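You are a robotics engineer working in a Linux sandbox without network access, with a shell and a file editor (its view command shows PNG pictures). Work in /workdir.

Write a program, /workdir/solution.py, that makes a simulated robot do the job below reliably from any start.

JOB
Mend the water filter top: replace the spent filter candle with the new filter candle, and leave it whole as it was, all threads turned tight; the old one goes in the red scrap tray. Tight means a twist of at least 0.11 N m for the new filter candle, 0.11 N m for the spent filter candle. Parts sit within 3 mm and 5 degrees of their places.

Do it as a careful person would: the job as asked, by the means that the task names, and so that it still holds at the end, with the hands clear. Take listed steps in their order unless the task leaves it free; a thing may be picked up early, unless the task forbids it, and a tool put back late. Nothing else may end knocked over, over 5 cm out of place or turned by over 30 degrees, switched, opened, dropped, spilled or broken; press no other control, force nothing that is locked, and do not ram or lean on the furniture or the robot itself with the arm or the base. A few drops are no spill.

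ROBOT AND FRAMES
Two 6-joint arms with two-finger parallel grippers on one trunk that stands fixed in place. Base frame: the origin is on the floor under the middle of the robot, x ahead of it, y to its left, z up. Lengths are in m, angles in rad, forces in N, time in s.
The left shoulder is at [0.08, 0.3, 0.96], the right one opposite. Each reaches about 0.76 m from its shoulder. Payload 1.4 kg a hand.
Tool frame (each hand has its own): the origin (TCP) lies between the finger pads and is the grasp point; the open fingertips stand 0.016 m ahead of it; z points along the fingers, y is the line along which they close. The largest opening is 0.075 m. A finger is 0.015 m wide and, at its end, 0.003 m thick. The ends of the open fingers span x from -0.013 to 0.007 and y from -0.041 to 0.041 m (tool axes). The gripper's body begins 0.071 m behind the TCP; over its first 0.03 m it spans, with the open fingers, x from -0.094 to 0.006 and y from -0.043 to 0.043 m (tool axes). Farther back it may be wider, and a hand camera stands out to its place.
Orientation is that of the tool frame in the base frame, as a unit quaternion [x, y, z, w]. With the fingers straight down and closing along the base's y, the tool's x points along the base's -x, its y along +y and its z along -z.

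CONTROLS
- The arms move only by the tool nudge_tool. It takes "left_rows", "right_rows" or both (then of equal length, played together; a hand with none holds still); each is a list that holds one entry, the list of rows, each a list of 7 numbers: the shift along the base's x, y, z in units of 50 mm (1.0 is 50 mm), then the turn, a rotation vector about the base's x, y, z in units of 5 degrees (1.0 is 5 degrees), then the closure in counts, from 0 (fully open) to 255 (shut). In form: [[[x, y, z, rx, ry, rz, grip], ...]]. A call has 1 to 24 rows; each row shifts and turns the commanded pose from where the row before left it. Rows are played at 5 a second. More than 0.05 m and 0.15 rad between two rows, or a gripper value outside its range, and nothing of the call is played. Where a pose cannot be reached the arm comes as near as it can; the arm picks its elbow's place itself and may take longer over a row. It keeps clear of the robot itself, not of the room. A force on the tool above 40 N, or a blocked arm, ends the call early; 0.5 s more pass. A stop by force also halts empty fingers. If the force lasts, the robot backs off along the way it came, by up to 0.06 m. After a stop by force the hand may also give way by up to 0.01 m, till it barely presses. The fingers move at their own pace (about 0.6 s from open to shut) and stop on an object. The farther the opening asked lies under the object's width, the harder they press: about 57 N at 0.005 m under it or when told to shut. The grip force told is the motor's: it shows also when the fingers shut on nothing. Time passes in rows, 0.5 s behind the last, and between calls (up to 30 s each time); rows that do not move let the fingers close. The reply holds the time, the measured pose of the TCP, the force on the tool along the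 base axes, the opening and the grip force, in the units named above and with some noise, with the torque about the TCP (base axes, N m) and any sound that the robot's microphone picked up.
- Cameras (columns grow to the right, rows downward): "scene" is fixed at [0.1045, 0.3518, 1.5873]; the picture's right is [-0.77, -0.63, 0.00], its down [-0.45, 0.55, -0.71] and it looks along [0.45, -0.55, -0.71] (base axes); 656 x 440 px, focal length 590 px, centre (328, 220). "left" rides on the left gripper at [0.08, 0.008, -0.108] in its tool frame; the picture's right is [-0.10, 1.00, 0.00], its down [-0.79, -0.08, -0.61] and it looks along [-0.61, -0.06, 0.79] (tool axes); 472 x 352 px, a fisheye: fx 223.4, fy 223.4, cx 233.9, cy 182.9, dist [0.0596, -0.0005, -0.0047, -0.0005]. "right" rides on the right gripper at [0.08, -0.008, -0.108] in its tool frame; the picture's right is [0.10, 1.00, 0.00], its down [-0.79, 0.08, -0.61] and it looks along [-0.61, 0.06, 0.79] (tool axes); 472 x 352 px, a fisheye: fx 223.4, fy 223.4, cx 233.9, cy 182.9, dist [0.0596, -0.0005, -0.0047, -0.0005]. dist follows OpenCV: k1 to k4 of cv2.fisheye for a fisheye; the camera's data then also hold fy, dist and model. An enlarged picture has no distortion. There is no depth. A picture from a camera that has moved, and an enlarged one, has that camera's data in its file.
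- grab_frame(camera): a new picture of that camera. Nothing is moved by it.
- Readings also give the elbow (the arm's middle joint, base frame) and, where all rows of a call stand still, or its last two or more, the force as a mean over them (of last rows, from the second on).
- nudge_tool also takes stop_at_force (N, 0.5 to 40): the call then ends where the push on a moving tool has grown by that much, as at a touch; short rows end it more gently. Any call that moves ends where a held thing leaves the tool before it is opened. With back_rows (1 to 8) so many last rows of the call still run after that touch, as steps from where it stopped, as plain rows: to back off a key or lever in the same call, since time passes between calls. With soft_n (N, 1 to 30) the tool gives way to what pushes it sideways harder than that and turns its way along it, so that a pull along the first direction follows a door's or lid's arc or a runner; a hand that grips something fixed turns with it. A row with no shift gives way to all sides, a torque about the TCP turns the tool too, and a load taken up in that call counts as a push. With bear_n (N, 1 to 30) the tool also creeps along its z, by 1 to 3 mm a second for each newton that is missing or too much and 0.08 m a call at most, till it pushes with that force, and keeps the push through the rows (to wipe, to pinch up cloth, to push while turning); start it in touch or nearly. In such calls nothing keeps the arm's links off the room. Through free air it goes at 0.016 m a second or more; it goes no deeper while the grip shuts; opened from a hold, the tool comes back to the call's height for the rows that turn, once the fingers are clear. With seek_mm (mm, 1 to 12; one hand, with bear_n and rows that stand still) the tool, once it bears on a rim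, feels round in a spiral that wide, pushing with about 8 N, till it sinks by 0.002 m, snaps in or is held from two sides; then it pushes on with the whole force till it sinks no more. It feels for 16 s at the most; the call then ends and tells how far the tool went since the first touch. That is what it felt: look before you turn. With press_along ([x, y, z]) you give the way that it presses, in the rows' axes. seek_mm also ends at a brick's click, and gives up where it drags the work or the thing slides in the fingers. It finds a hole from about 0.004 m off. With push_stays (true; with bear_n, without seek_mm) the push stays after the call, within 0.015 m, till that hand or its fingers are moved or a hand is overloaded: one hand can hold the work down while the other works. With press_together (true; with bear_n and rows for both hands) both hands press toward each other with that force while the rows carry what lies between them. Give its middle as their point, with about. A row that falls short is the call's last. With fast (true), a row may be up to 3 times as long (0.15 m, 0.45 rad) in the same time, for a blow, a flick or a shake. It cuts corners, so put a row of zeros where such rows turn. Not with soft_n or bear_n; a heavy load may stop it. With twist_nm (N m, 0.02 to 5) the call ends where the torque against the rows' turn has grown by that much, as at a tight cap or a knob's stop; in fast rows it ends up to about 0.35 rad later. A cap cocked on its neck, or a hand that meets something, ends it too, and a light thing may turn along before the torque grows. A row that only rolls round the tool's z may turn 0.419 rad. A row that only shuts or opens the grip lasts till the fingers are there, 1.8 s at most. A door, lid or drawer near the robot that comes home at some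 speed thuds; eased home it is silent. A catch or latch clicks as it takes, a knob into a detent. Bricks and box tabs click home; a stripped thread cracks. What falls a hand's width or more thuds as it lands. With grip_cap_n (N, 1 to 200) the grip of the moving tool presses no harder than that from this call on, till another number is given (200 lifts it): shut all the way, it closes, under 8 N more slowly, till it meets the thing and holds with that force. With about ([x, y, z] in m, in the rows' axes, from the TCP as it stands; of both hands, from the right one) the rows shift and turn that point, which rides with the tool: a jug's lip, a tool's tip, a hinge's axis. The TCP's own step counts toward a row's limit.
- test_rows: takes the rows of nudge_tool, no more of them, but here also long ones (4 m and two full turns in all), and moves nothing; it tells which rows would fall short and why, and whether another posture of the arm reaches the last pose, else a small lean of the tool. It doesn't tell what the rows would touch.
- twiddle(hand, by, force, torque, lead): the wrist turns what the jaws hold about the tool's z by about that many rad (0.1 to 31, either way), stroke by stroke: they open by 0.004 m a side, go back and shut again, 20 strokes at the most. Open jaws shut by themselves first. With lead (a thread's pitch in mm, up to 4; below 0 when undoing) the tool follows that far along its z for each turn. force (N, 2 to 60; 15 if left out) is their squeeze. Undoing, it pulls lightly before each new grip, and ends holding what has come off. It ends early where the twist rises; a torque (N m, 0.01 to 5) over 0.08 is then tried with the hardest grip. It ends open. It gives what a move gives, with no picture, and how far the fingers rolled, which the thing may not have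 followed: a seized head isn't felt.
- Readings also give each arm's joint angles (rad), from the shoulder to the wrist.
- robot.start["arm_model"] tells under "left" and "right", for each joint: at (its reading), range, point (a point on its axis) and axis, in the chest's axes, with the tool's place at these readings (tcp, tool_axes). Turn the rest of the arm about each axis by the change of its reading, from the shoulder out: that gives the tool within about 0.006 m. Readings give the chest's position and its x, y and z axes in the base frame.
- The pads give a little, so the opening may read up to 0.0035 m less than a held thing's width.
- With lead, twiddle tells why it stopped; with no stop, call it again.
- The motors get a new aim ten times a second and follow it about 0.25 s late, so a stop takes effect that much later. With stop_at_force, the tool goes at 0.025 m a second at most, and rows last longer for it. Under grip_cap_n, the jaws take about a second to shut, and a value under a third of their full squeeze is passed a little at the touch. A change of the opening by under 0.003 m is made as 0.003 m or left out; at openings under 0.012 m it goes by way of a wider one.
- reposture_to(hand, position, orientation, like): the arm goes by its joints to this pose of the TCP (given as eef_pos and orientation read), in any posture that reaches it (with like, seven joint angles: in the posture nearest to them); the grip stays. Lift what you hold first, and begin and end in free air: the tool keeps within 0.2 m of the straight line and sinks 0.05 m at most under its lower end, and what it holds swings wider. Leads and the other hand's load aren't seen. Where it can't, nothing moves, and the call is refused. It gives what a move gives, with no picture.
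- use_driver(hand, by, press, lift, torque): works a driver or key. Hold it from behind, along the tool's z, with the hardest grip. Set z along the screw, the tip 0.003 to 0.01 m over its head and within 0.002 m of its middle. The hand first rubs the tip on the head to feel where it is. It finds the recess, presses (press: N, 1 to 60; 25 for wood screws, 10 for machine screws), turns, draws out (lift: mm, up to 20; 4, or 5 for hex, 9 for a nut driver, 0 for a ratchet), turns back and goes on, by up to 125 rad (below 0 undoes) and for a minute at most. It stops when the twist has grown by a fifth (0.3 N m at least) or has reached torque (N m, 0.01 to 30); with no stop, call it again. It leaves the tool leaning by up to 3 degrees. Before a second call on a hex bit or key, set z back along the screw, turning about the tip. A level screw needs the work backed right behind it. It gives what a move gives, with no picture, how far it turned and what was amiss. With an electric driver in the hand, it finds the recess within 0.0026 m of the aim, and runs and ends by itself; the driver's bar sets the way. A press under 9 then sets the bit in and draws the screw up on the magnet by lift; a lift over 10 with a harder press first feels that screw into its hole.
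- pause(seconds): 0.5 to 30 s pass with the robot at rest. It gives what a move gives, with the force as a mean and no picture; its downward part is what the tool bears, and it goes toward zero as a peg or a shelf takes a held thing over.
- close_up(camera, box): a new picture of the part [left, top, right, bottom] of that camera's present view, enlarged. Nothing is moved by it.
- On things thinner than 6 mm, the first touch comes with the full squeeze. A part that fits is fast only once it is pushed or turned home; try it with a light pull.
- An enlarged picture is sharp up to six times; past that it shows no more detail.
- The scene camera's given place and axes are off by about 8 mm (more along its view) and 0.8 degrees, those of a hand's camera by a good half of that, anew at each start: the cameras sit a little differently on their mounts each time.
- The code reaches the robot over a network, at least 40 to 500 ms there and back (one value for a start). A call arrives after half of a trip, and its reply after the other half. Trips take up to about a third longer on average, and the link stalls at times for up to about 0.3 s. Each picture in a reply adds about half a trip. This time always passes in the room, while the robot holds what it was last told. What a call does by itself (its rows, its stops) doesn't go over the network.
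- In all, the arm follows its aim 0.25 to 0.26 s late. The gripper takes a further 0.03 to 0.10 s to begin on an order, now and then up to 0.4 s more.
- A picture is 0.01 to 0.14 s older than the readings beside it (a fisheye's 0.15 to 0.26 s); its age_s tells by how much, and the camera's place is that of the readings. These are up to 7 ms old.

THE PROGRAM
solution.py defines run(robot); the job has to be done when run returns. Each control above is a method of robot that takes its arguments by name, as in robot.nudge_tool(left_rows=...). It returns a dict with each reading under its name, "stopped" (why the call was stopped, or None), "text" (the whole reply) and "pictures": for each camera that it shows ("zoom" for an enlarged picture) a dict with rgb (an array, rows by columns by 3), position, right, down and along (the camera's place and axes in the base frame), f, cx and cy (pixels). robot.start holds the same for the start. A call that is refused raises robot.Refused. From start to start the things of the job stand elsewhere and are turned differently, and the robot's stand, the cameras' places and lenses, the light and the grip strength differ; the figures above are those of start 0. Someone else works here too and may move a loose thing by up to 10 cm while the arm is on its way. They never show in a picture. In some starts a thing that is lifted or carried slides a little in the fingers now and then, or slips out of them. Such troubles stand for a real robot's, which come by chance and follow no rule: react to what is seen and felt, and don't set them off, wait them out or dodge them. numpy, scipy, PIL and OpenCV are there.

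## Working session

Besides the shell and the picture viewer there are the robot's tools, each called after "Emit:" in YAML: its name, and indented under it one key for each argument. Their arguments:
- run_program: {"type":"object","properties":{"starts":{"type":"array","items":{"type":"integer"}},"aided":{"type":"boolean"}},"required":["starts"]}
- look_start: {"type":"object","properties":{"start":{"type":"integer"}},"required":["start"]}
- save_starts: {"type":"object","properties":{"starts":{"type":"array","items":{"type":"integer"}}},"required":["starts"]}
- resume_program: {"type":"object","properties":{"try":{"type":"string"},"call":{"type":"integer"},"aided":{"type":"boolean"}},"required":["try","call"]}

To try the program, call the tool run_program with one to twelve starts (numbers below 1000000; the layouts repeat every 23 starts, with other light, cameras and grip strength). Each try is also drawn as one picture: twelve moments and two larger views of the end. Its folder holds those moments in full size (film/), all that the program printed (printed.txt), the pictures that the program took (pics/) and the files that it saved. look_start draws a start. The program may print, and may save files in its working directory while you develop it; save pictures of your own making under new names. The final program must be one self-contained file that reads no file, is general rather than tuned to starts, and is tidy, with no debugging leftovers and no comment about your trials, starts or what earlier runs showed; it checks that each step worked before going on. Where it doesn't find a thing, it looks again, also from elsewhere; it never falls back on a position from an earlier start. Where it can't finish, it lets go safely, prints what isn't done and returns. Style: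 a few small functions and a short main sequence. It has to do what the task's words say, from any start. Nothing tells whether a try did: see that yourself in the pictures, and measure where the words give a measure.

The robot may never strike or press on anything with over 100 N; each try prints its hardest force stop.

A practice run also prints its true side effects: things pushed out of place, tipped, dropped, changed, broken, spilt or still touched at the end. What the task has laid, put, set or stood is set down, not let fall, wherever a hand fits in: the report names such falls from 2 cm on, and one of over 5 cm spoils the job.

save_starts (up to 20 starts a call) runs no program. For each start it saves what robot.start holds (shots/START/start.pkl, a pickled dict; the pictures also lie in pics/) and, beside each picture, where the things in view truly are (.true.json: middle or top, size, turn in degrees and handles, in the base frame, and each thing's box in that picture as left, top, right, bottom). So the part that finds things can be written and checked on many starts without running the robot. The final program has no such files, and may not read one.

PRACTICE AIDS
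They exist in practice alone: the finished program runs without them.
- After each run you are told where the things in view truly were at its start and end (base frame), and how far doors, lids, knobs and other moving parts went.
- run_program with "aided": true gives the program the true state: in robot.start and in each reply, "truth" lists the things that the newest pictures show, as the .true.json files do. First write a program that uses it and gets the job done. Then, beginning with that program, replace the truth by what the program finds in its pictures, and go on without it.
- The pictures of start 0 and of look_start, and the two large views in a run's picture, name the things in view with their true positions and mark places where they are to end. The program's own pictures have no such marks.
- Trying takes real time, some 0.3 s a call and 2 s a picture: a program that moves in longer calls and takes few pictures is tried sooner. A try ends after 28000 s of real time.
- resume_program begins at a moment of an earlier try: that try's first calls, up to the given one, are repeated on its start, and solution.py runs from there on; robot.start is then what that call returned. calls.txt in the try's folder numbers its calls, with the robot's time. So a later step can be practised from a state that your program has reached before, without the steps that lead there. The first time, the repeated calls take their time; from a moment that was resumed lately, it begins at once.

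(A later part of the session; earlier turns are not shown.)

```bash
cd /workdir && cat src/c_vision* src/d_parts*
```

```text
# ---------------------------------------------------------------- pictures

class View:
    """A hand camera's picture with the camera's pose."""

    def __init__(self, picture, camera):
        self.camera = camera
        self.rgb = np.asarray(picture["rgb"])
        self.focus, self.centre = picture["f"], np.array([picture["cx"], picture["cy"]])
        self.lens = np.poly1d([c for k in picture["dist"][::-1] for c in (k, 0)] + [1, 0])
        self.smooth = cv2.GaussianBlur(self.rgb.astype(np.float32), (0, 0), 0.6)
        self.usable = np.ones(self.rgb.shape[:2], np.uint8)
        v, u = np.indices(self.usable.shape)
        self.usable[np.hypot(u - self.centre[0], v - self.centre[1]) > 1.1 * self.focus] = 0
        self.usable[[0, 1, -2, -1]] = self.usable[:, [0, 1, -2, -1]] = 0

    def pixels(self, points):
        """Project points given in the camera's frame."""
        off_axis = norm(points[..., :2])[..., None] + 1e-12
        angle = np.minimum(np.arctan2(off_axis, points[..., 2:]), 1.6)
        return self.centre + self.focus * self.lens(angle) * points[..., :2] / off_axis

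    def sample(self, pixels):
        flat = pixels.reshape(-1, pixels.shape[-2], 2).astype(np.float32)
        colours = cv2.remap(self.smooth, flat, None, cv2.INTER_LINEAR, None, cv2.BORDER_REPLICATE)
        return colours.reshape(*pixels.shape[:-1], 3)

    def whiteness(self, points):
        """How white the picture is at points of the board's frame."""
        pixels = self.pixels(apply(inv(self.camera), points))
        colours = self.sample(pixels)
        return colours.min(-1) ** 2 / (colours.max(-1) + 1) * self.sees(pixels)

    def sees(self, pixels):
        return map_coordinates(self.usable, [pixels[..., 1], pixels[..., 0]], order=0) > 0

    def cover(self, corners):
        """Leave out the pixels within a polygon."""
        corners = [corners.round().astype(np.int32)]
        cv2.fillPoly(self.usable, corners, 0)
        cv2.polylines(self.usable, corners, True, 0, 6)

    def across(self, points, along):
        """Pixels of edge points (camera's frame) and the picture's directions across the edge."""
        pixels = self.pixels(points)
        along = unit(self.pixels(points + 1e-4 * along) - pixels)
        return pixels, along[..., ::-1] * [1, -1]

    def edges(self, pixels, across, contrast, reach):
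        """The strongest step of the expected kind within `reach` pixels of each point."""
        offsets = np.arange(-reach - 1.5, reach + 1.6, 0.5)
        colours = self.sample(pixels[:, None] + offsets[:, None] * across[:, None])
        strength = strength_of(colours[:, 4:], colours[:, :-4], contrast[:, None])
        offsets, index = offsets[2:-2], np.arange(len(pixels))
        best = np.argmax((strength * (1 - 0.4 * (offsets / reach) ** 2))[:, 1:-1], 1) + 1
        left, peak, right = (strength[index, best + k] for k in (-1, 0, 1))
        shift = offsets[best] + np.clip(0.25 * (left - right) / np.minimum(left - 2 * peak + right, -1e-6), -0.7, 0.7)
        found = pixels + shift[:, None] * across
        return found, (peak > 0.025) & (abs(shift) <= reach) & self.sees(found)


def tint(rgb):
    """Brightness, blue against yellow and green against red; light and shade change only the first."""
    logs = np.log(rgb + 12)
    return logs @ np.array([[0.15, -0.5, -1], [0.15, -0.5, 1], [0.15, 1, 0]], np.float32)


def strength_of(left, right, contrast):
    """The size of a step of colour, weighted by how well it agrees with the expected contrast."""
    agreement = (unit(tint(left) - tint(right)) * contrast).sum(-1) + 0.3 * ~contrast.any(-1)
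    return norm(left - right) / np.sqrt(60 * (left + right + 60).sum(-1)) * np.clip(0.35 + agreement, 0, 1)


def polyline(corners, contrast, count):
    """Edge samples, each a row of place, direction and the contrast of its left to its right."""
    parts = (np.arange(count)[:, None] + 0.5) / count
    return np.vstack([np.c_[a + parts * (b - a), np.tile(np.r_[unit(b - a), contrast], (count, 1))]
                      for a, b in zip(corners, corners[1:])])


def fit(view, outline, place, doubt, reaches, start=0.0):
    """Pull an outline onto the picture's edges.

    place(x) is the thing's pose in the camera's frame, where x has the mean zero and the
    covariance `doubt`; outline(eye) gives its edge samples as seen from a point of its frame.
    Each round looks for edges within its reach (pixels), the first one at x = start.
    Returns x, its covariance and the share of the outline that lies on edges.
    """
    x, prior, share = start + np.zeros(len(doubt)), np.linalg.cholesky(inv(doubt)).T, 0.0
    for reach in reaches:
        T = place(x)
        samples = outline(inv(T)[:3, 3])
        pixels, across = view.across(apply(T, samples[:, :3]), samples[:, 3:6] @ T[:3, :3].T)
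        found, good = view.edges(pixels, across, samples[:, 6:], reach)
        if good.sum() < 8:
            return x, doubt, 0.0
        slack = max(0.5, reach / 5)

        def misses(x):
            return ((view.pixels(apply(place(x), samples[good, :3])) - found[good]) * across[good]).sum(1)

        def cost(x):
            miss = misses(x) / slack
            return np.r_[np.sign(miss) * np.sqrt(np.log1p(miss ** 2)), prior @ x]

        result = least_squares(cost, x, x_scale=np.sqrt(np.diag(doubt)), max_nfev=12)
        x = result.x
        share = (abs(misses(x)) < 1).sum() / max(view.sees(pixels).sum(), 30)
    return x, inv(result.jac.T @ result.jac), share


# ---------------------------------------------------------------- calibration

FINGER_Z = np.array([16.3, 12.3, 6.3, 0.3, -9.7, -19.7, -29.7]) / 1000
FINGER_BACK_X = np.array([-4.7, -8.3, -13.8, -18.6, -24.8, -31.6, -37.9]) / 1000
FINGER_THICK = np.array([2.6, 3.4, 4.4, 5.5, 7.2, 11.2, 15.4]) / 1000
FINGER_FRONT_X = 0.0063


def finger_corners(gap):
    """Both fingers' outlines in the tool's frame, as the hand's camera sees them."""
    inner = np.c_[FINGER_BACK_X, np.full(7, gap / 2), FINGER_Z]
    outer = np.c_[np.full(7, FINGER_FRONT_X), gap / 2 + FINGER_THICK, FINGER_Z]
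    finger = np.vstack([inner[::-1], [FINGER_FRONT_X, gap / 2, FINGER_Z[0]], outer])
    return finger, finger[::-1] * [1, -1, 1]


def hide_hand(view, arm):
    """Leave out the pixels that the hand itself covers."""
    for finger, side in zip(finger_corners(arm.gap()), (1, -1)):
        root = [[FINGER_FRONT_X, side * (arm.gap() / 2 + 0.036), -0.071], [-0.065, side * arm.gap() / 2, -0.071]]
        view.cover(view.pixels(apply(inv(arm.mount), np.vstack([finger, root[::side]]))))
    body = np.linspace([-0.06, -0.08, -0.06], [-0.06, 0.08, -0.06], 9)
    view.cover(np.vstack([view.pixels(apply(inv(arm.mount), body)), [[420, 270], [420, 360], [50, 360], [50, 270]]]))
    return view


def calibrate_mount(arm, view):
    """Find the camera's place on the hand from where it shows the fingers."""
    samples = np.vstack([polyline(finger, (1, 0, 0), 3) for finger in finger_corners(arm.gap())])
    x, _, share = fit(view, lambda eye: samples, lambda x: inv(pose(x) @ arm.mount),
                      np.eye(3) * 0.005 ** 2, (16, 10, 6, 3, 2))
    if share > 0.7:
        arm.mount = pose(x) @ arm.mount


def find_board(arm, view):
    """Rough calibration: try many places of the board against the blue top around it."""
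    rng = np.random.default_rng(0)
    samples = BOARD.outline(UP)[::2]
    outward = np.cross(samples[:, 3:6], UP)
    mean = np.zeros(6)
    spread = np.r_[np.minimum(np.sqrt(np.diag(arm.doubt)[6:]), [0.1, 0.15, 0.004]), 0.05, 0.05, 0.06]
    for width in (0.04, 0.03, 0.025, 0.02, 0.015, 0.012):
        tries = mean + spread * rng.standard_normal((2500, 6))
        turns = Rotation.from_rotvec(tries[:, 3:]).as_matrix() @ view.camera[:3, :3]
        rim = samples[:, :3] - tries[:, None, :3] - view.camera[:3, 3]
        inside, outside = (view.pixels((rim + side * width * outward) @ turns) for side in (-1, 1))
        change = np.clip(tint(view.sample(outside)) - tint(view.sample(inside)), -0.5, 0.5)[..., 1]
        best = tries[np.argsort(-(change * view.sees(inside) * view.sees(outside)).sum(1))[:40]]
        mean, spread = best.mean(0), best.std(0) * 1.2
    goal = stepped(view.camera, mean) @ inv(arm.mount)
    wrist = np.linalg.solve(arm.chain(arm.joints())[1][3:, 3:], mean[3:])
    arm.errors = arm.errors + np.r_[0, 0, 0, wrist, 0, 0, 0]
    arm.errors[6:] += step(arm.where(), goal)[:3]


def calibrate_joints(arm, view):
    """Improve the joint offsets and the board's place from the board's edges."""
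    play = np.diag(np.repeat([0.002, 0.35 * DEG], 3) ** 2)
    x, doubt, share = fit(view, BOARD.outline,
                          lambda x: inv(stepped(arm.where(arm.known + x[:9]), x[9:]) @ arm.mount),
                          block_diag(arm.doubt, play), (20, 12, 7, 4, 2, 2), np.r_[arm.errors - arm.known, np.zeros(6)])
    if share > 0.5:
        arm.errors = arm.known = arm.known + x[:9]
        arm.doubt = doubt[:9, :9]
    return share > 0.5


# ---------------------------------------------------------------- the things

BLACK, CREAM, PLAIN = (-1, 0, 0), (0.9, 0, 0.4), (0, 0, 0)  # contrasts, as tint() gives them; plain takes any
GREEN, BLUE, RED, WOOD = (-0.3, 0, 0.9), (0, 1, 0), (-0.3, 0, -0.95), (0, -1, 0)
PAD = pose((0.002, 0, -0.008))  # the tool's pose from the middle of the pads


def cross2(u, v):
    return u[..., 0] * v[..., 1] - u[..., 1] * v[..., 0]


def grip_at(height, lean):
    """The tool's pose in a part's frame, with the pads at that height (mm) and the fingers leant (degrees)."""
    return pointing(height / 1000 * UP, 0, lean * DEG) @ PAD


class Box:
    """A rectangular thing with its origin below the middle of its top, which lies at `height`."""

    def __init__(self, name, size, height, colour):
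        self.name, self.size, self.height, self.colour = name, np.array(size), height, colour
        self.radius, self.least = norm(self.size[:2]) / 2, 0.6

    def outline(self, eye):
        corners = np.array([[1, 1, 0], [-1, 1, 0], [-1, -1, 0], [1, -1, 0], [1, 1, 0]]) * self.size / 2
        sides = []
        for a, b in zip(corners, corners[1:]):
            level = (self.height - self.size[2] * ((eye - (a + b) / 2) @ (a + b) > 0)) * UP
            sides.append(polyline([a + level, b + level], self.colour, 40))
        return np.vstack(sides)


class Part:
    """A round part. Its profile runs from the middle of its foot, the origin, to the middle of its
    top: radius and height in mm, and the colour of the face that begins there. `seat` is its height
    in the chamber, `entry` the height over that at which it is lined up, `width` its width at the
    grip, `least` the share of its outline that has to show."""

    def __init__(self, name, profile, grip=None, width=0, seat=0, entry=0, least=0.7):
        self.name, self.grip, self.least = name, grip, least
        self.width, self.seat, self.entry = np.array([width, seat, entry]) / 1000
        self.corners = np.array([corner[:2] for corner in profile]) / 1000
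        self.colours = np.array([corner[2] for corner in profile[:-1]], float)
        self.radius, self.height = self.corners.max(0)

    def plumbed(self, at):
        """The standing part's pose set upright about its upper end, which a picture places best."""
        upper = 0.8 * self.height * UP
        return pose(apply(at, upper) - upper, turn_of(at) * UP)

    def hides(self, points, eye):
        """Which of the points lie behind the part."""
        ray = points[:, None] + np.geomspace(0.002, 0.2, 14)[:, None] * unit(eye - points)[:, None]
        ray = np.dstack([norm(ray[..., :2]), ray[..., 2]])[:, :, None]
        a, b, c, d = ray[:, :-1], ray[:, 1:], self.corners[:-1], self.corners[1:]
        return ((cross2(b - a, c - a) * cross2(b - a, d - a) < 0)
                & (cross2(d - c, a - c) * cross2(d - c, b - c) < 0)).any((1, 2))

    def outline(self, eye):
        """Samples of the edges that show from the eye: rims, creases and flanks."""
        away, toward = norm(eye[:2]) + 1e-9, np.arctan2(eye[1], eye[0])
        slopes = unit(np.diff(self.corners, axis=0))
        level = cross2([0, eye[2]] - self.corners[:-1], slopes)
        samples = []
        for k, (corner, slope, colour) in enumerate(zip(self.corners, slopes, self.colours)):
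            if slope[1] * away > abs(level[k]):
                spread = np.arccos(-level[k] / (slope[1] * away))
                ends = self.corners[k:k + 2]
                for side in (1, -1):
                    flank = [circle(*end, toward + side * spread) for end in ends[::side]]
                    samples.append(polyline(flank, colour, int(norm(ends[1] - ends[0]) / 0.003) + 1))
            if k:
                angles = np.linspace(-np.pi, np.pi, int(20 + 700 * corner[0]), endpoint=False)
                before, after = (slopes[j, 1] * away * np.cos(angles) + level[j] > 0 for j in (k - 1, k))
                contrast = np.outer(after, colour) - np.outer(before, self.colours[k - 1])
                rim = (before != after) & (cross2(slopes[k - 1], slope) > 0)
                crease = before & after & (contrast.any(1) | (slopes[k - 1] @ slope < 0.3))
                along = circle(1, 0, toward + angles + np.pi / 2)
                samples.append(np.c_[circle(*corner, toward + angles), along, unit(contrast)][rim | crease])
        samples = np.vstack(samples)
        return samples[~self.hides(samples[:, :3], eye)]


def circle(radius, height, angle):
    return np.stack(np.broadcast_arrays(radius * np.cos(angle), radius * np.sin(angle), height), -1)


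def candle_of(name, width):
    return Part(name, [(0, 0, BLACK), (5.8, 0, BLACK), (5.8, 9.3, BLACK), (28.5, 9.3, BLACK), (28.5, 16.7, BLACK),
                       (26.4, 16.7, PLAIN), (26.4, 56.5, PLAIN), (23.2, 64, PLAIN), (12, 67.9, PLAIN), (0, 69.1)],
                grip_at(53, 20), width, seat=13.5, entry=15, least=0.55)


BOARD = Box("work board", (0.34, 0.88, 0.012), 0, WOOD)
TRAY = Box("scrap tray", (0.15, 0.1, 0.025), 0.03, RED)
CHAMBER = Part("chamber",
               [(0, 0, PLAIN), (84.6, 0, PLAIN), (84.6, 121.7, PLAIN), (83.6, 121.7, PLAIN), (83.6, 11, PLAIN),
                (29, 11, BLACK), (29, 22.6, BLACK), (9.4, 22.6, (-1.5, 0, 0)), (0, 15)], least=0.45)
LID = Part("lid",
           [(0, 0, PLAIN), (92, 0, PLAIN), (92, 8.6, PLAIN), (45, 28, PLAIN), (10.8, 31, BLACK),
            (12.6, 36.6, BLACK), (12.6, 47.2, BLACK), (10, 49.8, BLACK), (0, 49.8)],
           grip_at(43.5, 30), width=25.3, seat=117, entry=14)
DISH = Part("strainer dish",
            [(0, 0, CREAM), (75, 0, CREAM), (80, 17.5, CREAM), (88.9, 17.5, CREAM), (88.9, 18.6, CREAM),
             (77.7, 18.6, CREAM), (74.2, 1, CREAM), (25, 1, CREAM), (25, 18.5, CREAM), (23.3, 18.6, GREEN),
             (23.3, 30, GREEN), (20.8, 34.8, GREEN), (16.5, 34.8, (-0.3, 0, 0)), (0, 34.8)],
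            grip_at(17, 30), width=52.8, seat=105, entry=10, least=0.62)
CAGE = Part("candle cage",
            [(0, 0, BLUE), (33.6, 0, BLUE), (33.6, 78.1, BLUE), (10.7, 78.1, BLUE), (10.7, 94, BLUE), (0, 94)],
            grip_at(90, 30), width=20.8, seat=10, entry=28)
SPENT, FRESH = CANDLES = candle_of("spent candle", 52), candle_of("new candle", 50.7)


# ---------------------------------------------------------------- finding them

SAFE = 0.2  # a hand at this height clears everything on the board
RUN_UP = np.array([1.5, 0, 0, 0, 1.5, 1.5]) * DEG  # takes up the play of the unloaded joints the same way at each look


def refine(view, thing, guess, doubt=None, reaches=(12, 8, 5, 3, 2)):
    """A thing's pose near a guess that is good to `doubt` (mm, degrees), and the share of its outline seen."""
    if doubt is None:
        plumb = abs(guess[2, :3])
        doubt = np.r_[5 - 2 * plumb, (1 + 9 * (plumb > 0.9)) * [1, 1, 0.01 if isinstance(thing, Part) else 1]]
    seen = inv(view.camera) @ guess
    x, _, share = fit(view, thing.outline, lambda x: seen @ pose(x[:3], x[3:]),
                      np.diag((doubt * np.repeat([0.001, DEG], 3)) ** 2), reaches)
    return guess @ pose(x[:3], x[3:]), share


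def clearest(fits):
    return max(fits, key=lambda found: found[1])


def square(half, pitch):
    """Level shifts on a grid."""
    line = np.arange(-half, half + 1) * pitch
    return np.array([(x, y, 0) for x in line for y in line])


def edge_scores(view, thing, guess, shifts):
    """How well a thing's outline meets the picture's edges at each shift from the guess."""
    seen = inv(view.camera) @ guess
    samples = thing.outline(inv(seen)[:3, 3])
    samples = samples[::len(samples) // 60 + 1]
    points = apply(seen, samples[:, :3]) + (shifts @ view.camera[:3, :3])[:, None]
    pixels, across = view.across(points, samples[:, 3:6] @ seen[:3, :3].T)
    strength = strength_of(view.sample(pixels + 2.5 * across), view.sample(pixels - 2.5 * across), samples[:, 6:])
    return (np.minimum(strength, 0.3) * view.sees(pixels)).mean(1)


def ranked(views, thing, guesses):
    """Each guess slid to its best place within a small level square, the best first."""
    shifts, slid = square(4, 0.005), []
    for guess in guesses:
        scores = sum(edge_scores(view, thing, guess, shifts) for view in views)
        slid.append((scores.max(), stepped(guess, shifts[scores.argmax()])))
    return [guess for _, guess in sorted(slid, key=lambda entry: -entry[0])]


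def search(view, thing, guesses):
    found = [refine(view, thing, guess, reaches=(8, 5, 3, 2)) for guess in ranked([view], thing, guesses)[:5]]
    return clearest(found + [refine(view, thing, guesses[0], reaches=(5, 3, 2))])


def reconcile(views, thing, at):
    """The pose near a guess that suits several pictures, and the mean share of the outline seen in them."""
    for view in views * 2:
        at, _ = refine(view, thing, at, (2, 2, 2, 3, 3, 0.1), (5, 3, 2))
    return at, np.mean([refine(view, thing, at, (1, 1, 1, 1, 1, 0.1), (2,))[1] for view in views])


def hide_load(view, arm):
    """Leave out the pixels that the part in the hand covers."""
    if arm.load:
        points = np.vstack([circle(*corner, np.arange(36) * 10 * DEG) for corner in arm.load.corners])
        pixels = view.pixels(apply(inv(arm.hold @ arm.mount), points))
        view.cover(cv2.convexHull(pixels.astype(np.float32)))
    return view


def viewpoint(arm, point, turn=0.0):
    """A tool pose that shows a point well, past what the hand holds, and doesn't stretch the arm."""
    facing, level, options = arm.heading(point) + turn, clear_height(arm), []
    for lean in np.arange(10, 60, 2) * DEG:
        if arm.load:
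            foot = (-0.35 * lean, -0.1, level - arm.hold[2, 3] - point[2])
            goal = pose(point, facing * UP) @ pose(foot) @ arm.hold
        else:
            goal = pointing(point, facing, lean) @ pose((-0.01, 0, -max(0.13, (level - point[2]) / np.cos(lean))))
        options.append((min(arm.room(goal), 0.2) - 0.4 * lean, goal))
    return max(options, key=lambda option: option[0])[1]


def look_from(arm, goal):
    travel(arm, arm.placed(arm.solve(goal, arm.rest)[0] - RUN_UP))
    arm.move(goal)
    return hide_load(arm.look(), arm)


def whitest_spot(arm):
    """Look over the board left of the chamber, where nothing is as white as the new candle."""
    spots = np.mgrid[-0.2:0.14:0.005, -0.08:0.52:0.005, 0:1].T[0]
    views = [look_from(arm, viewpoint(arm, np.array([-0.08, y, 0]))) for y in (0.15, 0.36)]
    white = np.max([view.whiteness(spots + FRESH.radius * UP) for view in views], 0)
    return spots.reshape(-1, 3)[cv2.blur(white, (11, 11)).argmax()]


def other_candle(views, thing, at):
    """The two candles have the same outline, but only the new one is white."""
    white = np.median([view.whiteness(apply(at, circle(0.012, 0.045, np.arange(6)))).max() for view in views]) > 80
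    return thing is (SPENT if white else FRESH)


def find(arm, thing, guesses, confirm=True):
    """Look for a thing at its likely poses, then farther round them and from other places."""
    for aside in (0, 0, 0), (0, -0.12, 0), (0, 0.12, 0), (-0.12, 0, 0):
        aim = apply(guesses[0], thing.height * UP) + aside
        view = look_from(arm, viewpoint(arm, aim))
        for shifts in square(0, 0), square(3, 0.045):
            at, share = search(view, thing, [stepped(guess, shift) for guess in guesses for shift in shifts])
            if share > thing.least and not other_candle([view], thing, at):
                far = norm(apply(at, thing.height * UP) - aim) > 0.05
                return find(arm, thing, [at], False) if far and confirm else at
    raise Trouble(f"the {thing.name} is not to be found")
```

```bash
cd /workdir && sed -n 1,330p src/e_job.py
```

```text
# ---------------------------------------------------------------- handling

LYING, TIPPED = 94.5 * DEG, 22 * DEG  # a loose candle rests on its side, or on its stub and the edge of its foot
MIDDLE = FRESH.height / 2 * UP
ASIDE = np.array([(0, 0, 0), (2, 0, 0), (-2, 0, 0), (0, 2, 0), (0, -2, 0)]) / 1000  # tried in turn where a part sticks


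def upright(arm, point, turn=0.0):
    """The pose of a standing part that faces away from the arm's shoulder."""
    return pose(point, (arm.heading(point) + turn) * UP)


def rest_height(tilt):
    return ((FRESH.corners - MIDDLE[1:]) @ [np.sin(tilt), -np.cos(tilt)]).max()


def resting(point, heading, tilt=LYING):
    """The pose of a candle that rests with its middle over a point and its dome toward the heading."""
    return pose(point + rest_height(tilt) * UP, heading * UP) @ pose(turn=(0, tilt, 0)) @ pose(-MIDDLE)


def all_round(point, *tilts):
    """The ways in which a loose candle may rest at a point; by the board's edge, either end may hang down."""
    if off_board(point) > -0.03:
        point, tilts = point - BOARD.size[2] * UP, (*tilts, *np.array([72, 83, 108]) * DEG)
    return [resting(point, turn, tilt) for turn in np.arange(0, 360, 20) * DEG for tilt in tilts]


def stands(at):
    return at[2, 2] > 0.5


def lies(at):
    return abs(at[2, 2]) <= 0.5


def off_board(points):
    return (abs(points[..., :2]) - BOARD.size[:2] / 2).max(-1)


def over(thing, at, places):
    """Whether a pose lies over a thing."""
    return norm(step(places[thing], at)[:2]) < 0.75 * thing.radius


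def clear_height(arm):
    """The tool's height at which the hand and its load pass over the chamber."""
    return max(0.155, arm.load.seat + 0.065) + arm.load.grip[2, 3] if arm.load else SAFE


def travel(arm, goal, **options):
    """Go up, gently at first, then across and down."""
    start = arm.placed(arm.target)
    level = clear_height(arm) if norm(step(start, goal)[:2]) > 0.08 else max(start[2, 3], goal[2, 3])
    rise, fall = level - start[2, 3], level - goal[2, 3]
    up = [raised(start, rise * share) for share in (0.1, 0.3, 1)] if rise > 0.01 else []
    across = [raised(goal, fall)] if fall > 0.01 else []
    arm.move(*up, *across, goal, **options)


def opening_for(part):
    return max(part.width + 0.013, 0.05)


def holds(arm, part):
    """Whether the opening suits the part; a candle is a little wider at its foot."""
    return -0.004 < arm.gap() - part.width < (0.007 if part in CANDLES else 0.004)


def close_on(arm, part, at, grip):
    """Grip a part; the fingers bring it into the plane between them."""
    arm.move(at @ grip, pace=0.5, within=0.0013)
    arm.jaws(0)
    if not holds(arm, part):
        raise Trouble(f"the fingers missed the {part.name}")
    arm.load, arm.hold = part, stepped(grip, step(grip, inv(at) @ arm.where()) * [1, 0, 1, 0, 1, 0])


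def pick(arm, part, at, grip, away=0.04 * UP):
    """Stop short of a part, look where it is, and grip it."""
    arm.jaws(opening_for(part))
    for _ in range(3):
        travel(arm, stepped(at @ grip, away), within=0.003)
        seen, share = search(arm.look(), part, [at])
        if share < 0.6 * part.least:
            raise Trouble(f"the {part.name} is not where it was")
        shift = step(at, seen)[:3]
        at = stepped(at, shift) if stands(at) else seen
        if norm(shift) < 0.008:
            break
    close_on(arm, part, at, grip)
    return at


def take(arm, part, places):
    """Find a standing part and grip it, unless it is in the hand."""
    if not arm.load:
        places[part] = find(arm, part, [upright(arm, places[part][:3, 3])])
        places[part] = pick(arm, part, upright(arm, places[part][:3, 3]), part.grip)


def check_hold(arm):
    """Measure how the part sits in the fingers, along which it may have slid; returns the rest of the picture."""
    part, view = arm.load, arm.look()
    if not holds(arm, part):
        raise Trouble(f"the {part.name} has left the fingers")
    swing = 0.7 if part in CANDLES else 3  # a candle's outline hardly shows its lean
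    guesses = [stepped(arm.carried(), slide * arm.where()[:3, 2]) for slide in (0, 0.007, 0.014)]
    at, share = clearest(refine(view, part, guess, (3, 1, 4, 0.7, swing, 0.1)) for guess in guesses)
    if share > 0.6 * part.least:
        arm.hold = inv(at) @ arm.where()
    return hide_load(view, arm)


def hover(arm, goal, height):
    travel(arm, raised(goal, height) @ arm.hold, within=0.003)
    return check_hold(arm)


def insert(arm, goal):
    """Line the held part up and lower it till it is just over its goal; tells whether it got there."""
    tool = raised(goal, 0.0015) @ arm.hold
    arm.move(raised(tool, arm.load.entry), pace=0.5, within=0.0015)
    arm.push(tool, pace=0.25)
    miss = step(tool, arm.where())
    if miss[2] < 0.008 and norm(miss[:2]) > 0.001:
        arm.move(raised(tool, max(miss[2], 0)), within=0.0012, tries=3)
    return miss[2] < 0.008


def let_go(arm, away=0.045 * UP):
    opening = opening_for(arm.load) if arm.load else min(arm.gap() + 0.013, OPEN)
    here, arm.load = arm.where(), None
    arm.jaws(opening)
    arm.move(stepped(here, away), pace=0.6)


def set_down(arm, goal, places):
    """Lower the held part till it rests, let go and see that it stays."""
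    part, tool = arm.load, goal @ arm.hold
    arm.move(raised(tool, 0.015), pace=0.5, within=0.004)
    arm.push(raised(tool, -0.001), pace=0.25, press=1)
    arm.relax()
    places[part] = arm.carried()
    let_go(arm)
    places[part], share = refine(arm.look(), part, places[part], (5, 5, 4, 3, 3, 0.1))
    if share < 0.6 * part.least:
        raise Trouble(f"the {part.name} has not stayed where it was put")


def within_reach(arm, part, point):
    return norm(point[:2] - arm.shoulder()) > 0.27 and arm.room(upright(arm, point) @ part.grip) > 0.12


def free_spot(part, places, wish, *arms):
    """The level spot nearest to the wish that has room round it and is easy for these arms to reach."""
    spots = square(50, 0.01) + [0, round(wish[1], 2), 0]
    beside = abs(spots[:, 1]) > BOARD.size[1] / 2 + part.radius + 0.012
    spots[beside, 2] = -BOARD.size[2]
    free = (beside | (abs(spots[:, 1]) < BOARD.size[1] / 2 - 0.025)) & (abs(spots[:, 0] + 0.025) < 0.12)
    for thing, at in places.items():
        if thing is not part:
            free &= norm(spots[:, :2] - at[:2, 3]) > thing.radius + part.radius + 0.015
    for spot in sorted(spots[free], key=lambda spot: norm(spot - wish)):
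        if all(within_reach(arm, part, spot) for arm in arms):
            return spot
    raise Trouble(f"there is no room for the {part.name}")


def set_aside(arm, places):
    """Stand the held part beside the chamber."""
    goal = upright(arm, free_spot(arm.load, places, places[CHAMBER][:3, 3] + PARKING.get(arm.load, (0, 0.3, 0)), arm))
    hover(arm, goal, 0.025)
    set_down(arm, goal, places)


def line_up(arm, thing, places):
    """Hold a candle over a thing and look at both; returns the point of the board under the thing's middle."""
    view = hover(arm, upright(arm, places[thing][:3, 3]), 0.1)
    at, share = search(view, thing, [places[thing]])
    if share < thing.least:
        raise Trouble(f"the {thing.name} is not where it was")
    return footprint(at)[:3, 3]


# ---------------------------------------------------------------- a lying candle

END_FOR_END = pose(0.072 * UP, (np.pi, 0, 0))
SIDE_GRIPS = [flip @ grip_at(36, lean) for flip in (END_FOR_END, pose()) for lean in (115, 107, 90, 72)]
GIVING_GRIPS = [grip_at(36, lean) for lean in (115, 107)]  # these leave the dome free for the other hand
FOOT_GRIPS = [END_FOR_END @ grip_at(59, lean) for lean in (40, -40)]  # to lay down one that stands on its dome
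HAND = np.array([(x, y, -0.071) for x in np.linspace(-0.094, 0.006, 4) for y in (-0.043, 0, 0.043)]  # its body,
                + [(x, y, z) for z in (-0.035, -0.053) for x in (z - 0.003, 0.006) for y in (-0.053, 0.053)]  # fingers
                + [(x, y, -0.095) for x in (0.025, 0.05, 0.1) for y in (-0.02, 0.02)])  # and camera, from below


def clearance(tool, part, places):
    """How far the hand stays from the board, its surroundings and other things; the fingers may enter the chamber."""
    points = apply(tool, HAND)
    gaps = [points[:, 2] - 0.01, np.maximum(0.05 - off_board(points), points[:, 2] - 0.1)]
    for thing, at in places.items():
        if thing is not part:
            x, y, z = apply(inv(at), points).T
            side = np.where((HAND[:, 2] > -0.06) & (thing is CHAMBER and over(thing, tool, places)), -1, 1)
            gaps.append(np.maximum(side * (np.hypot(x, y) - thing.radius), z - thing.height) - 0.01)
    return np.min(gaps)


def ease(arm, tool, part, places):
    """How easily the hand comes down to a pose; below zero where it is out of reach or cramped."""
    return min(arm.room(tool, raised(tool, 0.045)), 10 * clearance(tool, part, places), 0.25)


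def best_grip(arm, part, at, grips, places):
    """The easiest of these grips on a lying candle: its ease, the candle's pose and the grip."""
    options = []
    for spin in 0, 15, -15:
        spun = at @ pose(turn=spin * DEG * UP)
        options += [(ease(arm, spun @ grip, part, places) - abs(spin) / 200, spun, grip) for grip in grips]
    return max(options, key=lambda option: option[0])


def pick_lying(arm, part, places, grips=SIDE_GRIPS):
    score, at, grip = best_grip(arm, part, places[part], grips, places)
    if score < -0.3:
        raise Trouble(f"the {part.name} lies out of reach")
    return pick(arm, part, at, grip, 0.05 * UP)


def lay_down(arm, places):
    """Lay the new candle on the board so that it is easy to pick up again."""
    spots = [free_spot(FRESH, places, np.array([0, y, 0]), arm) for y in (0.3, 0.34, 0.26)]
    goals = [resting(spot, arm.heading(spot) + turn * DEG) for spot in spots for turn in (80, -80, 95, -95)]
    goal = max(goals, key=lambda goal: min(ease(arm, goal @ arm.hold, FRESH, places),
                                           best_grip(arm, FRESH, goal, GIVING_GRIPS, places)[0]))
    arm.move(raised(arm.where(), 0.09), pace=0.6)
    arm.move(*arm.swing(raised(goal, 0.09) @ arm.hold))
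    set_down(arm, goal, places)


# ---------------------------------------------------------------- turning the candle

STROKES = 6  # half turns that the thread takes
TIGHT = 0.2  # N m over the friction: well past what is asked, where the candle has met its seat


def headings(start, end):
    return np.linspace(start, end, int(abs(end - start) / 8) + 2)[1:] * DEG


def twist(arm, axis, start, end, press):
    """Turn the held candle, pressing down so that the chamber stays; returns the torque at the end."""
    arm.push(*[upright(arm, axis, turn) @ arm.hold for turn in headings(start, end)], press=press)
    return abs(arm.read("torque")[2])


def regrip(arm, axis, start, end):
    """Open, swing back round the standing candle and grip it again."""
    part, arm.load = arm.load, None
    arm.relax()
    arm.jaws(opening_for(part))
    arm.move(*[upright(arm, axis, turn) @ part.grip for turn in headings(start, end)])
    close_on(arm, part, upright(arm, axis, end * DEG), part.grip)


def comes_off(arm, axis):
    """Pull lightly at the candle, and lift it if it feels free; set it back unless the chamber is seen to stay."""
    arm.relax()
    here, sag, chamber = arm.where(), arm.sag, pose(axis * [1, 1, 0])
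    arm.push(raised(here, 0.014), pace=0.4)
    arm.call("pause", seconds=0.5)
    if arm.read("contact_force")[2] > -4.5:
        arm.move(raised(here, 0.04), pace=0.4, within=0.003)
        view = hide_load(arm.look(), arm)
        seen, _ = clearest(search(view, CHAMBER, [raised(chamber, rise)]) for rise in (0, 0.04))
        if seen[2, 3] < 0.02:
            return True
    arm.sag = sag
    arm.push(here, pace=0.4)
    return False


# ---------------------------------------------------------------- a candle that has got away

def find_loose(arm, candle, places):
    """Look from three sides how a candle stands, leans or lies: where it was lost, then farther round."""
    for aside in (0, 0, 0), (0.15, 0, 0), (-0.12, 0, 0), (0, 0.15, 0), (0, -0.15, 0):
        point, chamber = footprint(places[candle])[:3, 3] + aside, places[CHAMBER][:3, 3]
        views = [look_from(arm, viewpoint(arm, point + (0, y, 0.05))) for y in (-0.09, 0.09, 0)]
        guesses = [pose(chamber + candle.seat * UP)]
        for spot in point + square(3, 0.045):
            floor = spot + 0.017 * UP * (norm(spot - chamber) < CHAMBER.radius)
            guesses += all_round(floor, LYING, TIPPED) + [resting(floor, 0, np.pi)]
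        likely = [guess for guess in ranked(views, candle, guesses) if not other_candle(views, candle, guess)]
        at, share = clearest(reconcile(views, candle, guess) for guess in likely[:12] + guesses[:1])
        least = 0.5 if over(CHAMBER, at @ pose(MIDDLE), places) else 0.62  # the chamber's wall hides some of it
        if share > least and not other_candle(views, candle, at):
            places[candle] = at
            return at
    raise Trouble(f"the {candle.name} is not to be found")


def pick_loose(arm, candle, at, places):
    """Grip a candle where the hand has most room, as usual if that will do; tells whether it is off the thread."""
    if norm(step(places[CHAMBER], at)[:2]) < 2 * CHAMBER.radius:
        places[CHAMBER] = footprint(find(arm, CHAMBER, [places[CHAMBER]]))
    spun = [at @ pose(turn=spin * UP) for spin in np.arange(0, 360, 15) * DEG]
    grips = [candle.grip, *FOOT_GRIPS] + [grip_at(53 if stands(at) else 48, lean) for lean in range(-100, 101, 5)]
    options = [(ease(arm, at @ grip, candle, places) + 0.1 * (grip is candle.grip), at, grip)
               for at in spun for grip in grips if (at @ grip)[2, 2] < -0.75]
    score, at, grip = max(options, key=lambda option: option[0])
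    if score < -0.15:
        raise Trouble(f"the {candle.name} lies out of reach")
    at = places[candle] = pick(arm, candle, at, grip, -0.06 * (at @ grip)[:3, 2])
    return not (stands(at) and over(CHAMBER, at, places)) or comes_off(arm, places[CHAMBER][:3, 3])


def held_as_usual(arm):
    return norm(step(arm.hold, arm.load.grip if arm.side == "right" else GIVING_GRIPS[0])[3:]) < 15 * DEG


def carry_to(arm, point, places):
    """Set a candle down at a point, turned as is easiest: on its stub if it is held from above, else on its side."""
    tilt = TIPPED if arm.hold[2, 2] < -0.5 else LYING
    goals = [resting(point, turn, tilt) @ pose(turn=spin * UP)
             for turn in np.arange(0, 360, 20) * DEG for spin in (0, np.pi)]
    goal = max(goals, key=lambda goal: ease(arm, goal @ arm.hold, arm.load, places))
    arm.move(raised(arm.where(), clear_height(arm) - arm.where()[2, 3]), pace=0.6)
```

```bash
cd /workdir && sed -n 330,620p src/e_job.py; cat dev/mk.sh
```

```text
    arm.move(raised(arm.where(), clear_height(arm) - arm.where()[2, 3]), pace=0.6)
    arm.move(*arm.swing(raised(goal, 0.15) @ arm.hold))
    set_down(arm, goal, places)


# ---------------------------------------------------------------- the steps

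PARKING = {LID: (-0.14, -0.34, 0), DISH: (-0.11, -0.15, 0), CAGE: (-0.14, 0, 0)}  # wished for, from the chamber
COVERS = DISH, LID  # these can shift on the chamber's rim, so they are centred by sight
TRAY_FLOOR = 0.004 * UP
BETWEEN_HANDS = np.array([-0.1, 0.03, 0])
MEETING = pose((0.42, 0, 0.93), (40 * DEG, 0, 0)) @ pose(turn=-75 * DEG * UP)  # the candle's pose, base frame


def calibrate(arm, places, other):
    """Learn the camera's place on the hand, the joints' offsets and the board's place."""
    travel(other, other.home(outward=0.12))
    travel(arm, arm.home())
    if places:
        arm.errors = arm.known = np.r_[np.zeros(6), other.errors[6:]]
        arm.doubt = np.diag(np.r_[JOINT_DOUBT, 0.012, 0.012, 0.004] ** 2)
    calibrate_mount(arm, arm.look(hide=False))
    find_board(arm, arm.look())
    seen = 0
    for x, y, turn in (-0.12, 0.15, 0), (-0.06, 0.33, 60), (-0.06, 0.33, -60):
        goal = viewpoint(arm, arm.mirror * (x, y, 0), arm.mirror[1] * turn * DEG) @ pose(-0.04 * UP)
        seen += calibrate_joints(arm, look_from(arm, goal))
    if seen < 2:
        raise Trouble("the work board is not to be made out")


def survey(arm, places):
    """Find the tray, and the filter top by its lid."""
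    places[TRAY] = footprint(find(arm, TRAY, [pose((0, 0.05, 0), turn * UP) for turn in np.arange(0, 180, 12) * DEG]))
    places[CHAMBER] = footprint(find(arm, LID, [pose((0, -BOARD.size[1] / 4, LID.seat))]))


def take_out(arm, places, seats, part):
    """Grip a part; the first time, note how its seat lies to the chamber, as seen from afar and from close by."""
    if part in seats:
        return take(arm, part, places)
    seen = part.plumbed(find(arm, part, [upright(arm, places[CHAMBER][:3, 3] + part.seat * UP)]))
    if part is LID or norm(step(places[CHAMBER], seen)[:2]) > 0.006:
        places[CHAMBER] = footprint(seen)
    places[part] = pick(arm, part, upright(arm, seen[:3, 3]), part.grip)
    if norm(step(seen, places[part])[:2]) > 0.012:
        raise Trouble(f"the {part.name} has been moved")
    middle = footprint(seen) if part in COVERS else places[CHAMBER]
    seats[part] = [step(middle, at)[:3] for at in (seen, places[part])]


def lift_out(arm, places, seats, part):
    """Lift a part off its seat and stand it beside the chamber."""
    take_out(arm, places, seats, part)
    set_aside(arm, places)


def unscrew(arm, places, seats):
    """Undo the spent candle, half a turn at a time, till it comes off."""
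    begun = SPENT in seats
    if not begun:
        take_out(arm, places, seats, SPENT)
        seats[FRESH] = seats[SPENT]
    elif not arm.load and pick_loose(arm, SPENT, find_loose(arm, SPENT, places), places):
        return
    axis, start, press = footprint(places[SPENT])[:3, 3] + SPENT.seat * UP, 0, 12
    for stroke in range(2 * STROKES):
        if stroke or not begun:
            press = 12 if twist(arm, axis, start, 90, press) > TIGHT else 2
        if (begun or stroke >= STROKES) and comes_off(arm, axis):
            return arm.move(upright(arm, axis + 0.06 * UP) @ arm.hold)
        axis, start = axis + min(0.001, SPENT.seat + 0.006 - axis[2]) * UP, -90
        regrip(arm, axis, 90, -90)
    raise Trouble("the spent candle does not come off")


def scrap(arm, places):
    """Put the spent candle in the tray, and see that it is there."""
    if not arm.load and not over(TRAY, find_loose(arm, SPENT, places) @ pose(MIDDLE), places):
        pick_loose(arm, SPENT, places[SPENT], places)
    if arm.load and held_as_usual(arm):
        stand_in_tray(arm, places)
    elif arm.load:
        carry_to(arm, places[TRAY][:3, 3] + TRAY_FLOOR, places)
    places[TRAY] = footprint(find(arm, TRAY, [places[TRAY]]))
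    if not over(TRAY, places[SPENT] @ pose(MIDDLE), places):
        raise Trouble("the spent candle is not in the tray")


def stand_in_tray(arm, places):
    """Set the candle down leaning as it will rest: sideways, or toward the robot where the tray is far."""
    places[TRAY] = footprint(find(arm, TRAY, [places[TRAY]]))
    point = line_up(arm, TRAY, places) + TRAY_FLOOR
    for turn in np.arange(90, 181, 15) * DEG:
        goal = resting(point, arm.heading(point) + turn, TIPPED) @ pose(turn=-turn * UP)
        if arm.room(raised(goal, 0.05) @ arm.hold) > 0:
            break
    arm.move(raised(goal, 0.05) @ arm.hold, within=0.006)
    set_down(arm, goal, places)


def fetch(arm, places):
    """Pick up the new candle ready to hand it over; where it lies badly for that, lay it down anew first."""
    for _ in range(3):
        spot = footprint(places[FRESH] @ pose(MIDDLE))[:3, 3] if FRESH in places else whitest_spot(arm)
        places[FRESH] = find(arm, FRESH, all_round(spot, LYING))
        if best_grip(arm, FRESH, places[FRESH], GIVING_GRIPS, places)[0] > 0.01:
            pick_lying(arm, FRESH, places, GIVING_GRIPS)
            return arm.move(raised(arm.where(), 0.06), pace=0.6)
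        pick_lying(arm, FRESH, places)
        lay_down(arm, places)
    raise Trouble("the new candle lies out of reach")


def hand_over(taker, places, giver):
    """The right hand takes the new candle by its dome, with its fingers across those of the left."""
    if not giver.load:
        fetch(giver, places)
    giver.move(*giver.swing(pose(giver.errors[6:]) @ MEETING @ giver.hold), within=0.004)
    check_hold(giver)
    at = giver.carried() @ pose(turn=90 * DEG * UP)
    taker.move(*taker.swing(stepped(at @ FRESH.grip, 0.08 * at[:3, 2])))
    pick(taker, FRESH, at, FRESH.grip, 0.035 * at[:3, 2])
    let_go(giver, -0.07 * giver.where()[:3, 2])
    giver.move(*giver.swing(giver.home()))
    taker.move(*taker.swing(viewpoint(taker, places[CHAMBER][:3, 3] + CHAMBER.height * UP)))


def handier(at, right, left):
    """The right arm if it easily reaches a place, else the nearer one; the other makes way."""
    point, arms = footprint(at)[:3, 3], [right, left]
    if not within_reach(right, FRESH, point):
        arms.sort(key=lambda arm: norm(point[:2] - arm.shoulder()))
    travel(arms[1], arms[1].home(outward=0.12))
    return arms[0]


def regain(right, places, left):
    """Pick up the lost new candle, unless the left hand can fetch it as usual; tells whether it is off the thread."""
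    at = find_loose(handier(places[FRESH], right, left), FRESH, places)
    arm = handier(at, right, left)
    return (arm is left and lies(at)) or pick_loose(arm, FRESH, at, places)


def start_thread(arm, places, other):
    """Set the new candle's stub into the hole and give a quarter turn, till a pull shows that the thread has taken."""
    if FRESH in places and not (arm.load or other.load or regain(arm, places, other)):
        return let_go(arm, 0.03 * UP)
    for hand in arm, other:
        if hand.load and not held_as_usual(hand):
            carry_to(hand, free_spot(FRESH, places, BETWEEN_HANDS, arm, other), places)
            travel(hand, hand.home(outward=0.12))
            if not lies(places[FRESH]):
                raise Trouble("the new candle has to be gripped anew")
    if not arm.load:
        hand_over(arm, places, other)
    places[CHAMBER] = footprint(find(arm, CHAMBER, [places[CHAMBER]]))
    for aside in ASIDE:
        seat = line_up(arm, CHAMBER, places) + FRESH.seat * UP
        axis = seat + aside + 0.006 * UP
        if insert(arm, upright(arm, axis)):
            twist(arm, axis, 0, -90, press=5)
            if not comes_off(arm, seat):
                places[FRESH] = upright(arm, axis)
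                return let_go(arm, 0.03 * UP)
    raise Trouble("the thread of the new candle does not take")


def tighten(arm, places, strokes):
    """Screw the candle down, the last of it in small steps, till the torque has grown and stays so.

    `strokes` counts the half turns, also across attempts.
    """
    take(arm, FRESH, places)
    axis, start, torques = footprint(places[FRESH])[:3, 3] + (FRESH.seat + 0.005) * UP, 0, []
    for stroke in strokes:
        size, press = (start + 90, 5) if stroke < STROKES - 1 else (3, 10)
        for end in range(start - size, -91, -size):
            torques.append(twist(arm, axis, end + size, end, press))
            tight = min(np.median(torques), 0.08) + TIGHT
            if torques[-1] > tight and twist(arm, axis, end, end - 1, press=10) > tight:
                arm.relax()
                return let_go(arm, 0.03 * UP)
        axis, start = axis - min(0.001, axis[2] - FRESH.seat) * UP, 90
        regrip(arm, axis, -90, 90)
    raise Trouble("the new candle does not get tight")


def follow_chamber(arm, places, seats, top):
    """Look where the chamber stands now, by the part that is uppermost in it; a loose part counts for less."""
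    expected = upright(arm, places[CHAMBER][:3, 3] + seats[top][0])
    places[top] = top.plumbed(find(arm, top, [expected]))
    shift, sight = step(expected, places[top])[:3], step(arm.where() @ arm.mount, raised(places[top], top.height))[:3]
    shift -= sight * shift[2] / sight[2]  # along the line of sight to the known height
    weight = 1 if norm(shift) > 0.004 else {FRESH: 1, CAGE: 0.5, DISH: 0}[top]
    places[CHAMBER] = stepped(places[CHAMBER], weight * shift)


def seat_part(arm, places, goal):
    if not any(insert(arm, stepped(goal, aside)) for aside in ASIDE):
        raise Trouble(f"the {arm.load.name} does not go down")
    places[arm.load] = arm.carried()
    let_go(arm)


def put_back(arm, places, seats, part, below):
    """Bring a part back over the one below it, and shift it till it sits in the middle."""
    if arm.load or over(CHAMBER, places[part], places):
        lift_out(arm, places, seats, part)
    follow_chamber(arm, places, seats, below)
    take(arm, part, places)
    seat, goal = (upright(arm, places[CHAMBER][:3, 3] + offset) for offset in seats[part])
    hover(arm, goal, max(0.04, 0.1 - part.seat))
    for leeway in np.linspace(0.0012, 0.0024, 7) if part in COVERS else (0.004, 0.005):
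        if not arm.load:
            pick(arm, part, upright(arm, places[part][:3, 3]), part.grip)
        seat_part(arm, places, goal)
        places[part] = find(arm, part, [seat])
        miss = step(part.plumbed(places[part]), seat)
        if norm(miss[:2]) < leeway and abs(miss[2]) < 0.005 and norm(places[part][:2, 2]) < 4.5 * DEG:
            return
        goal[:2, 3] += 0.7 * np.clip(miss[:2], -0.005, 0.005)
    raise Trouble(f"the {part.name} does not sit right")


def back_off(arm, places):
    """After a failed step: lift a part that is under way, and let go of anything else."""
    part, arm.sag, arm.friction = arm.load, np.zeros(6), FRICTION  # what was learnt against an obstacle is void
    under_way = part and norm(step(places[part], arm.carried())[:3]) > 0.012
    if under_way and holds(arm, part):
        return arm.move(raised(arm.where(), 0.03), pace=0.5)
    if under_way:
        at = footprint(arm.carried())
        places[part] = raised(places[CHAMBER], part.seat) if over(CHAMBER, at, places) else at
    if part or arm.grip == 255:
        let_go(arm)


def attempt(task, arms, places):
    for tries_left in reversed(range(5)):
        try:
            return task()
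        except Trouble as trouble:
            print(trouble)
            for arm in arms:
                with suppress(Trouble):
                    back_off(arm, places)
            if not tries_left:
                raise


def withdraw(arm, places):
    """Set down what the hand still holds, and take the hand away."""
    try:
        if arm.load:
            (lay_down if arm.side == "left" else set_aside)(arm, places)
        travel(arm, arm.home())
    except Trouble as trouble:
        print(f"The {arm.side} hand is not clear: {trouble}")


def run(robot):
    readings, places, seats = dict(robot.start), {}, {}
    right, left = arms = Arm(robot, "right", readings), Arm(robot, "left", readings)
    steps = [
        ("set up the right arm", calibrate, right, left),
        ("find the filter top", survey, right),
        ("take off the lid", lift_out, right, seats, LID),
        ("take out the dish", lift_out, right, seats, DISH),
        ("take out the cage", lift_out, right, seats, CAGE),
        ("unscrew the spent candle", unscrew, right, seats),
        ("put it in the scrap tray", scrap, right),
        ("set up the left arm", calibrate, left, right),
        ("fit the new candle", start_thread, right, left),
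        ("screw it tight", tighten, right, iter(range(2 * STROKES))),
        ("put back the cage", put_back, right, seats, CAGE, FRESH),
        ("put back the dish", put_back, right, seats, DISH, CAGE),
        ("put back the lid", put_back, right, seats, LID, DISH),
    ]
    try:
        while steps:
            _, task, arm, *more = steps[0]
            attempt(lambda: task(arm, places, *more), arms, places)
            del steps[0]
    except Trouble as trouble:
        print(f"Stopped: {trouble}. Not done:", "; ".join(name for name, *_ in steps))
    for arm in arms:
        withdraw(arm, places)
cd /workdir; cat src/[a-e]_*.py ${1:+dev/$1.py} > solution.py; python3 -m py_compile solution.py; wc -l solution.py
```

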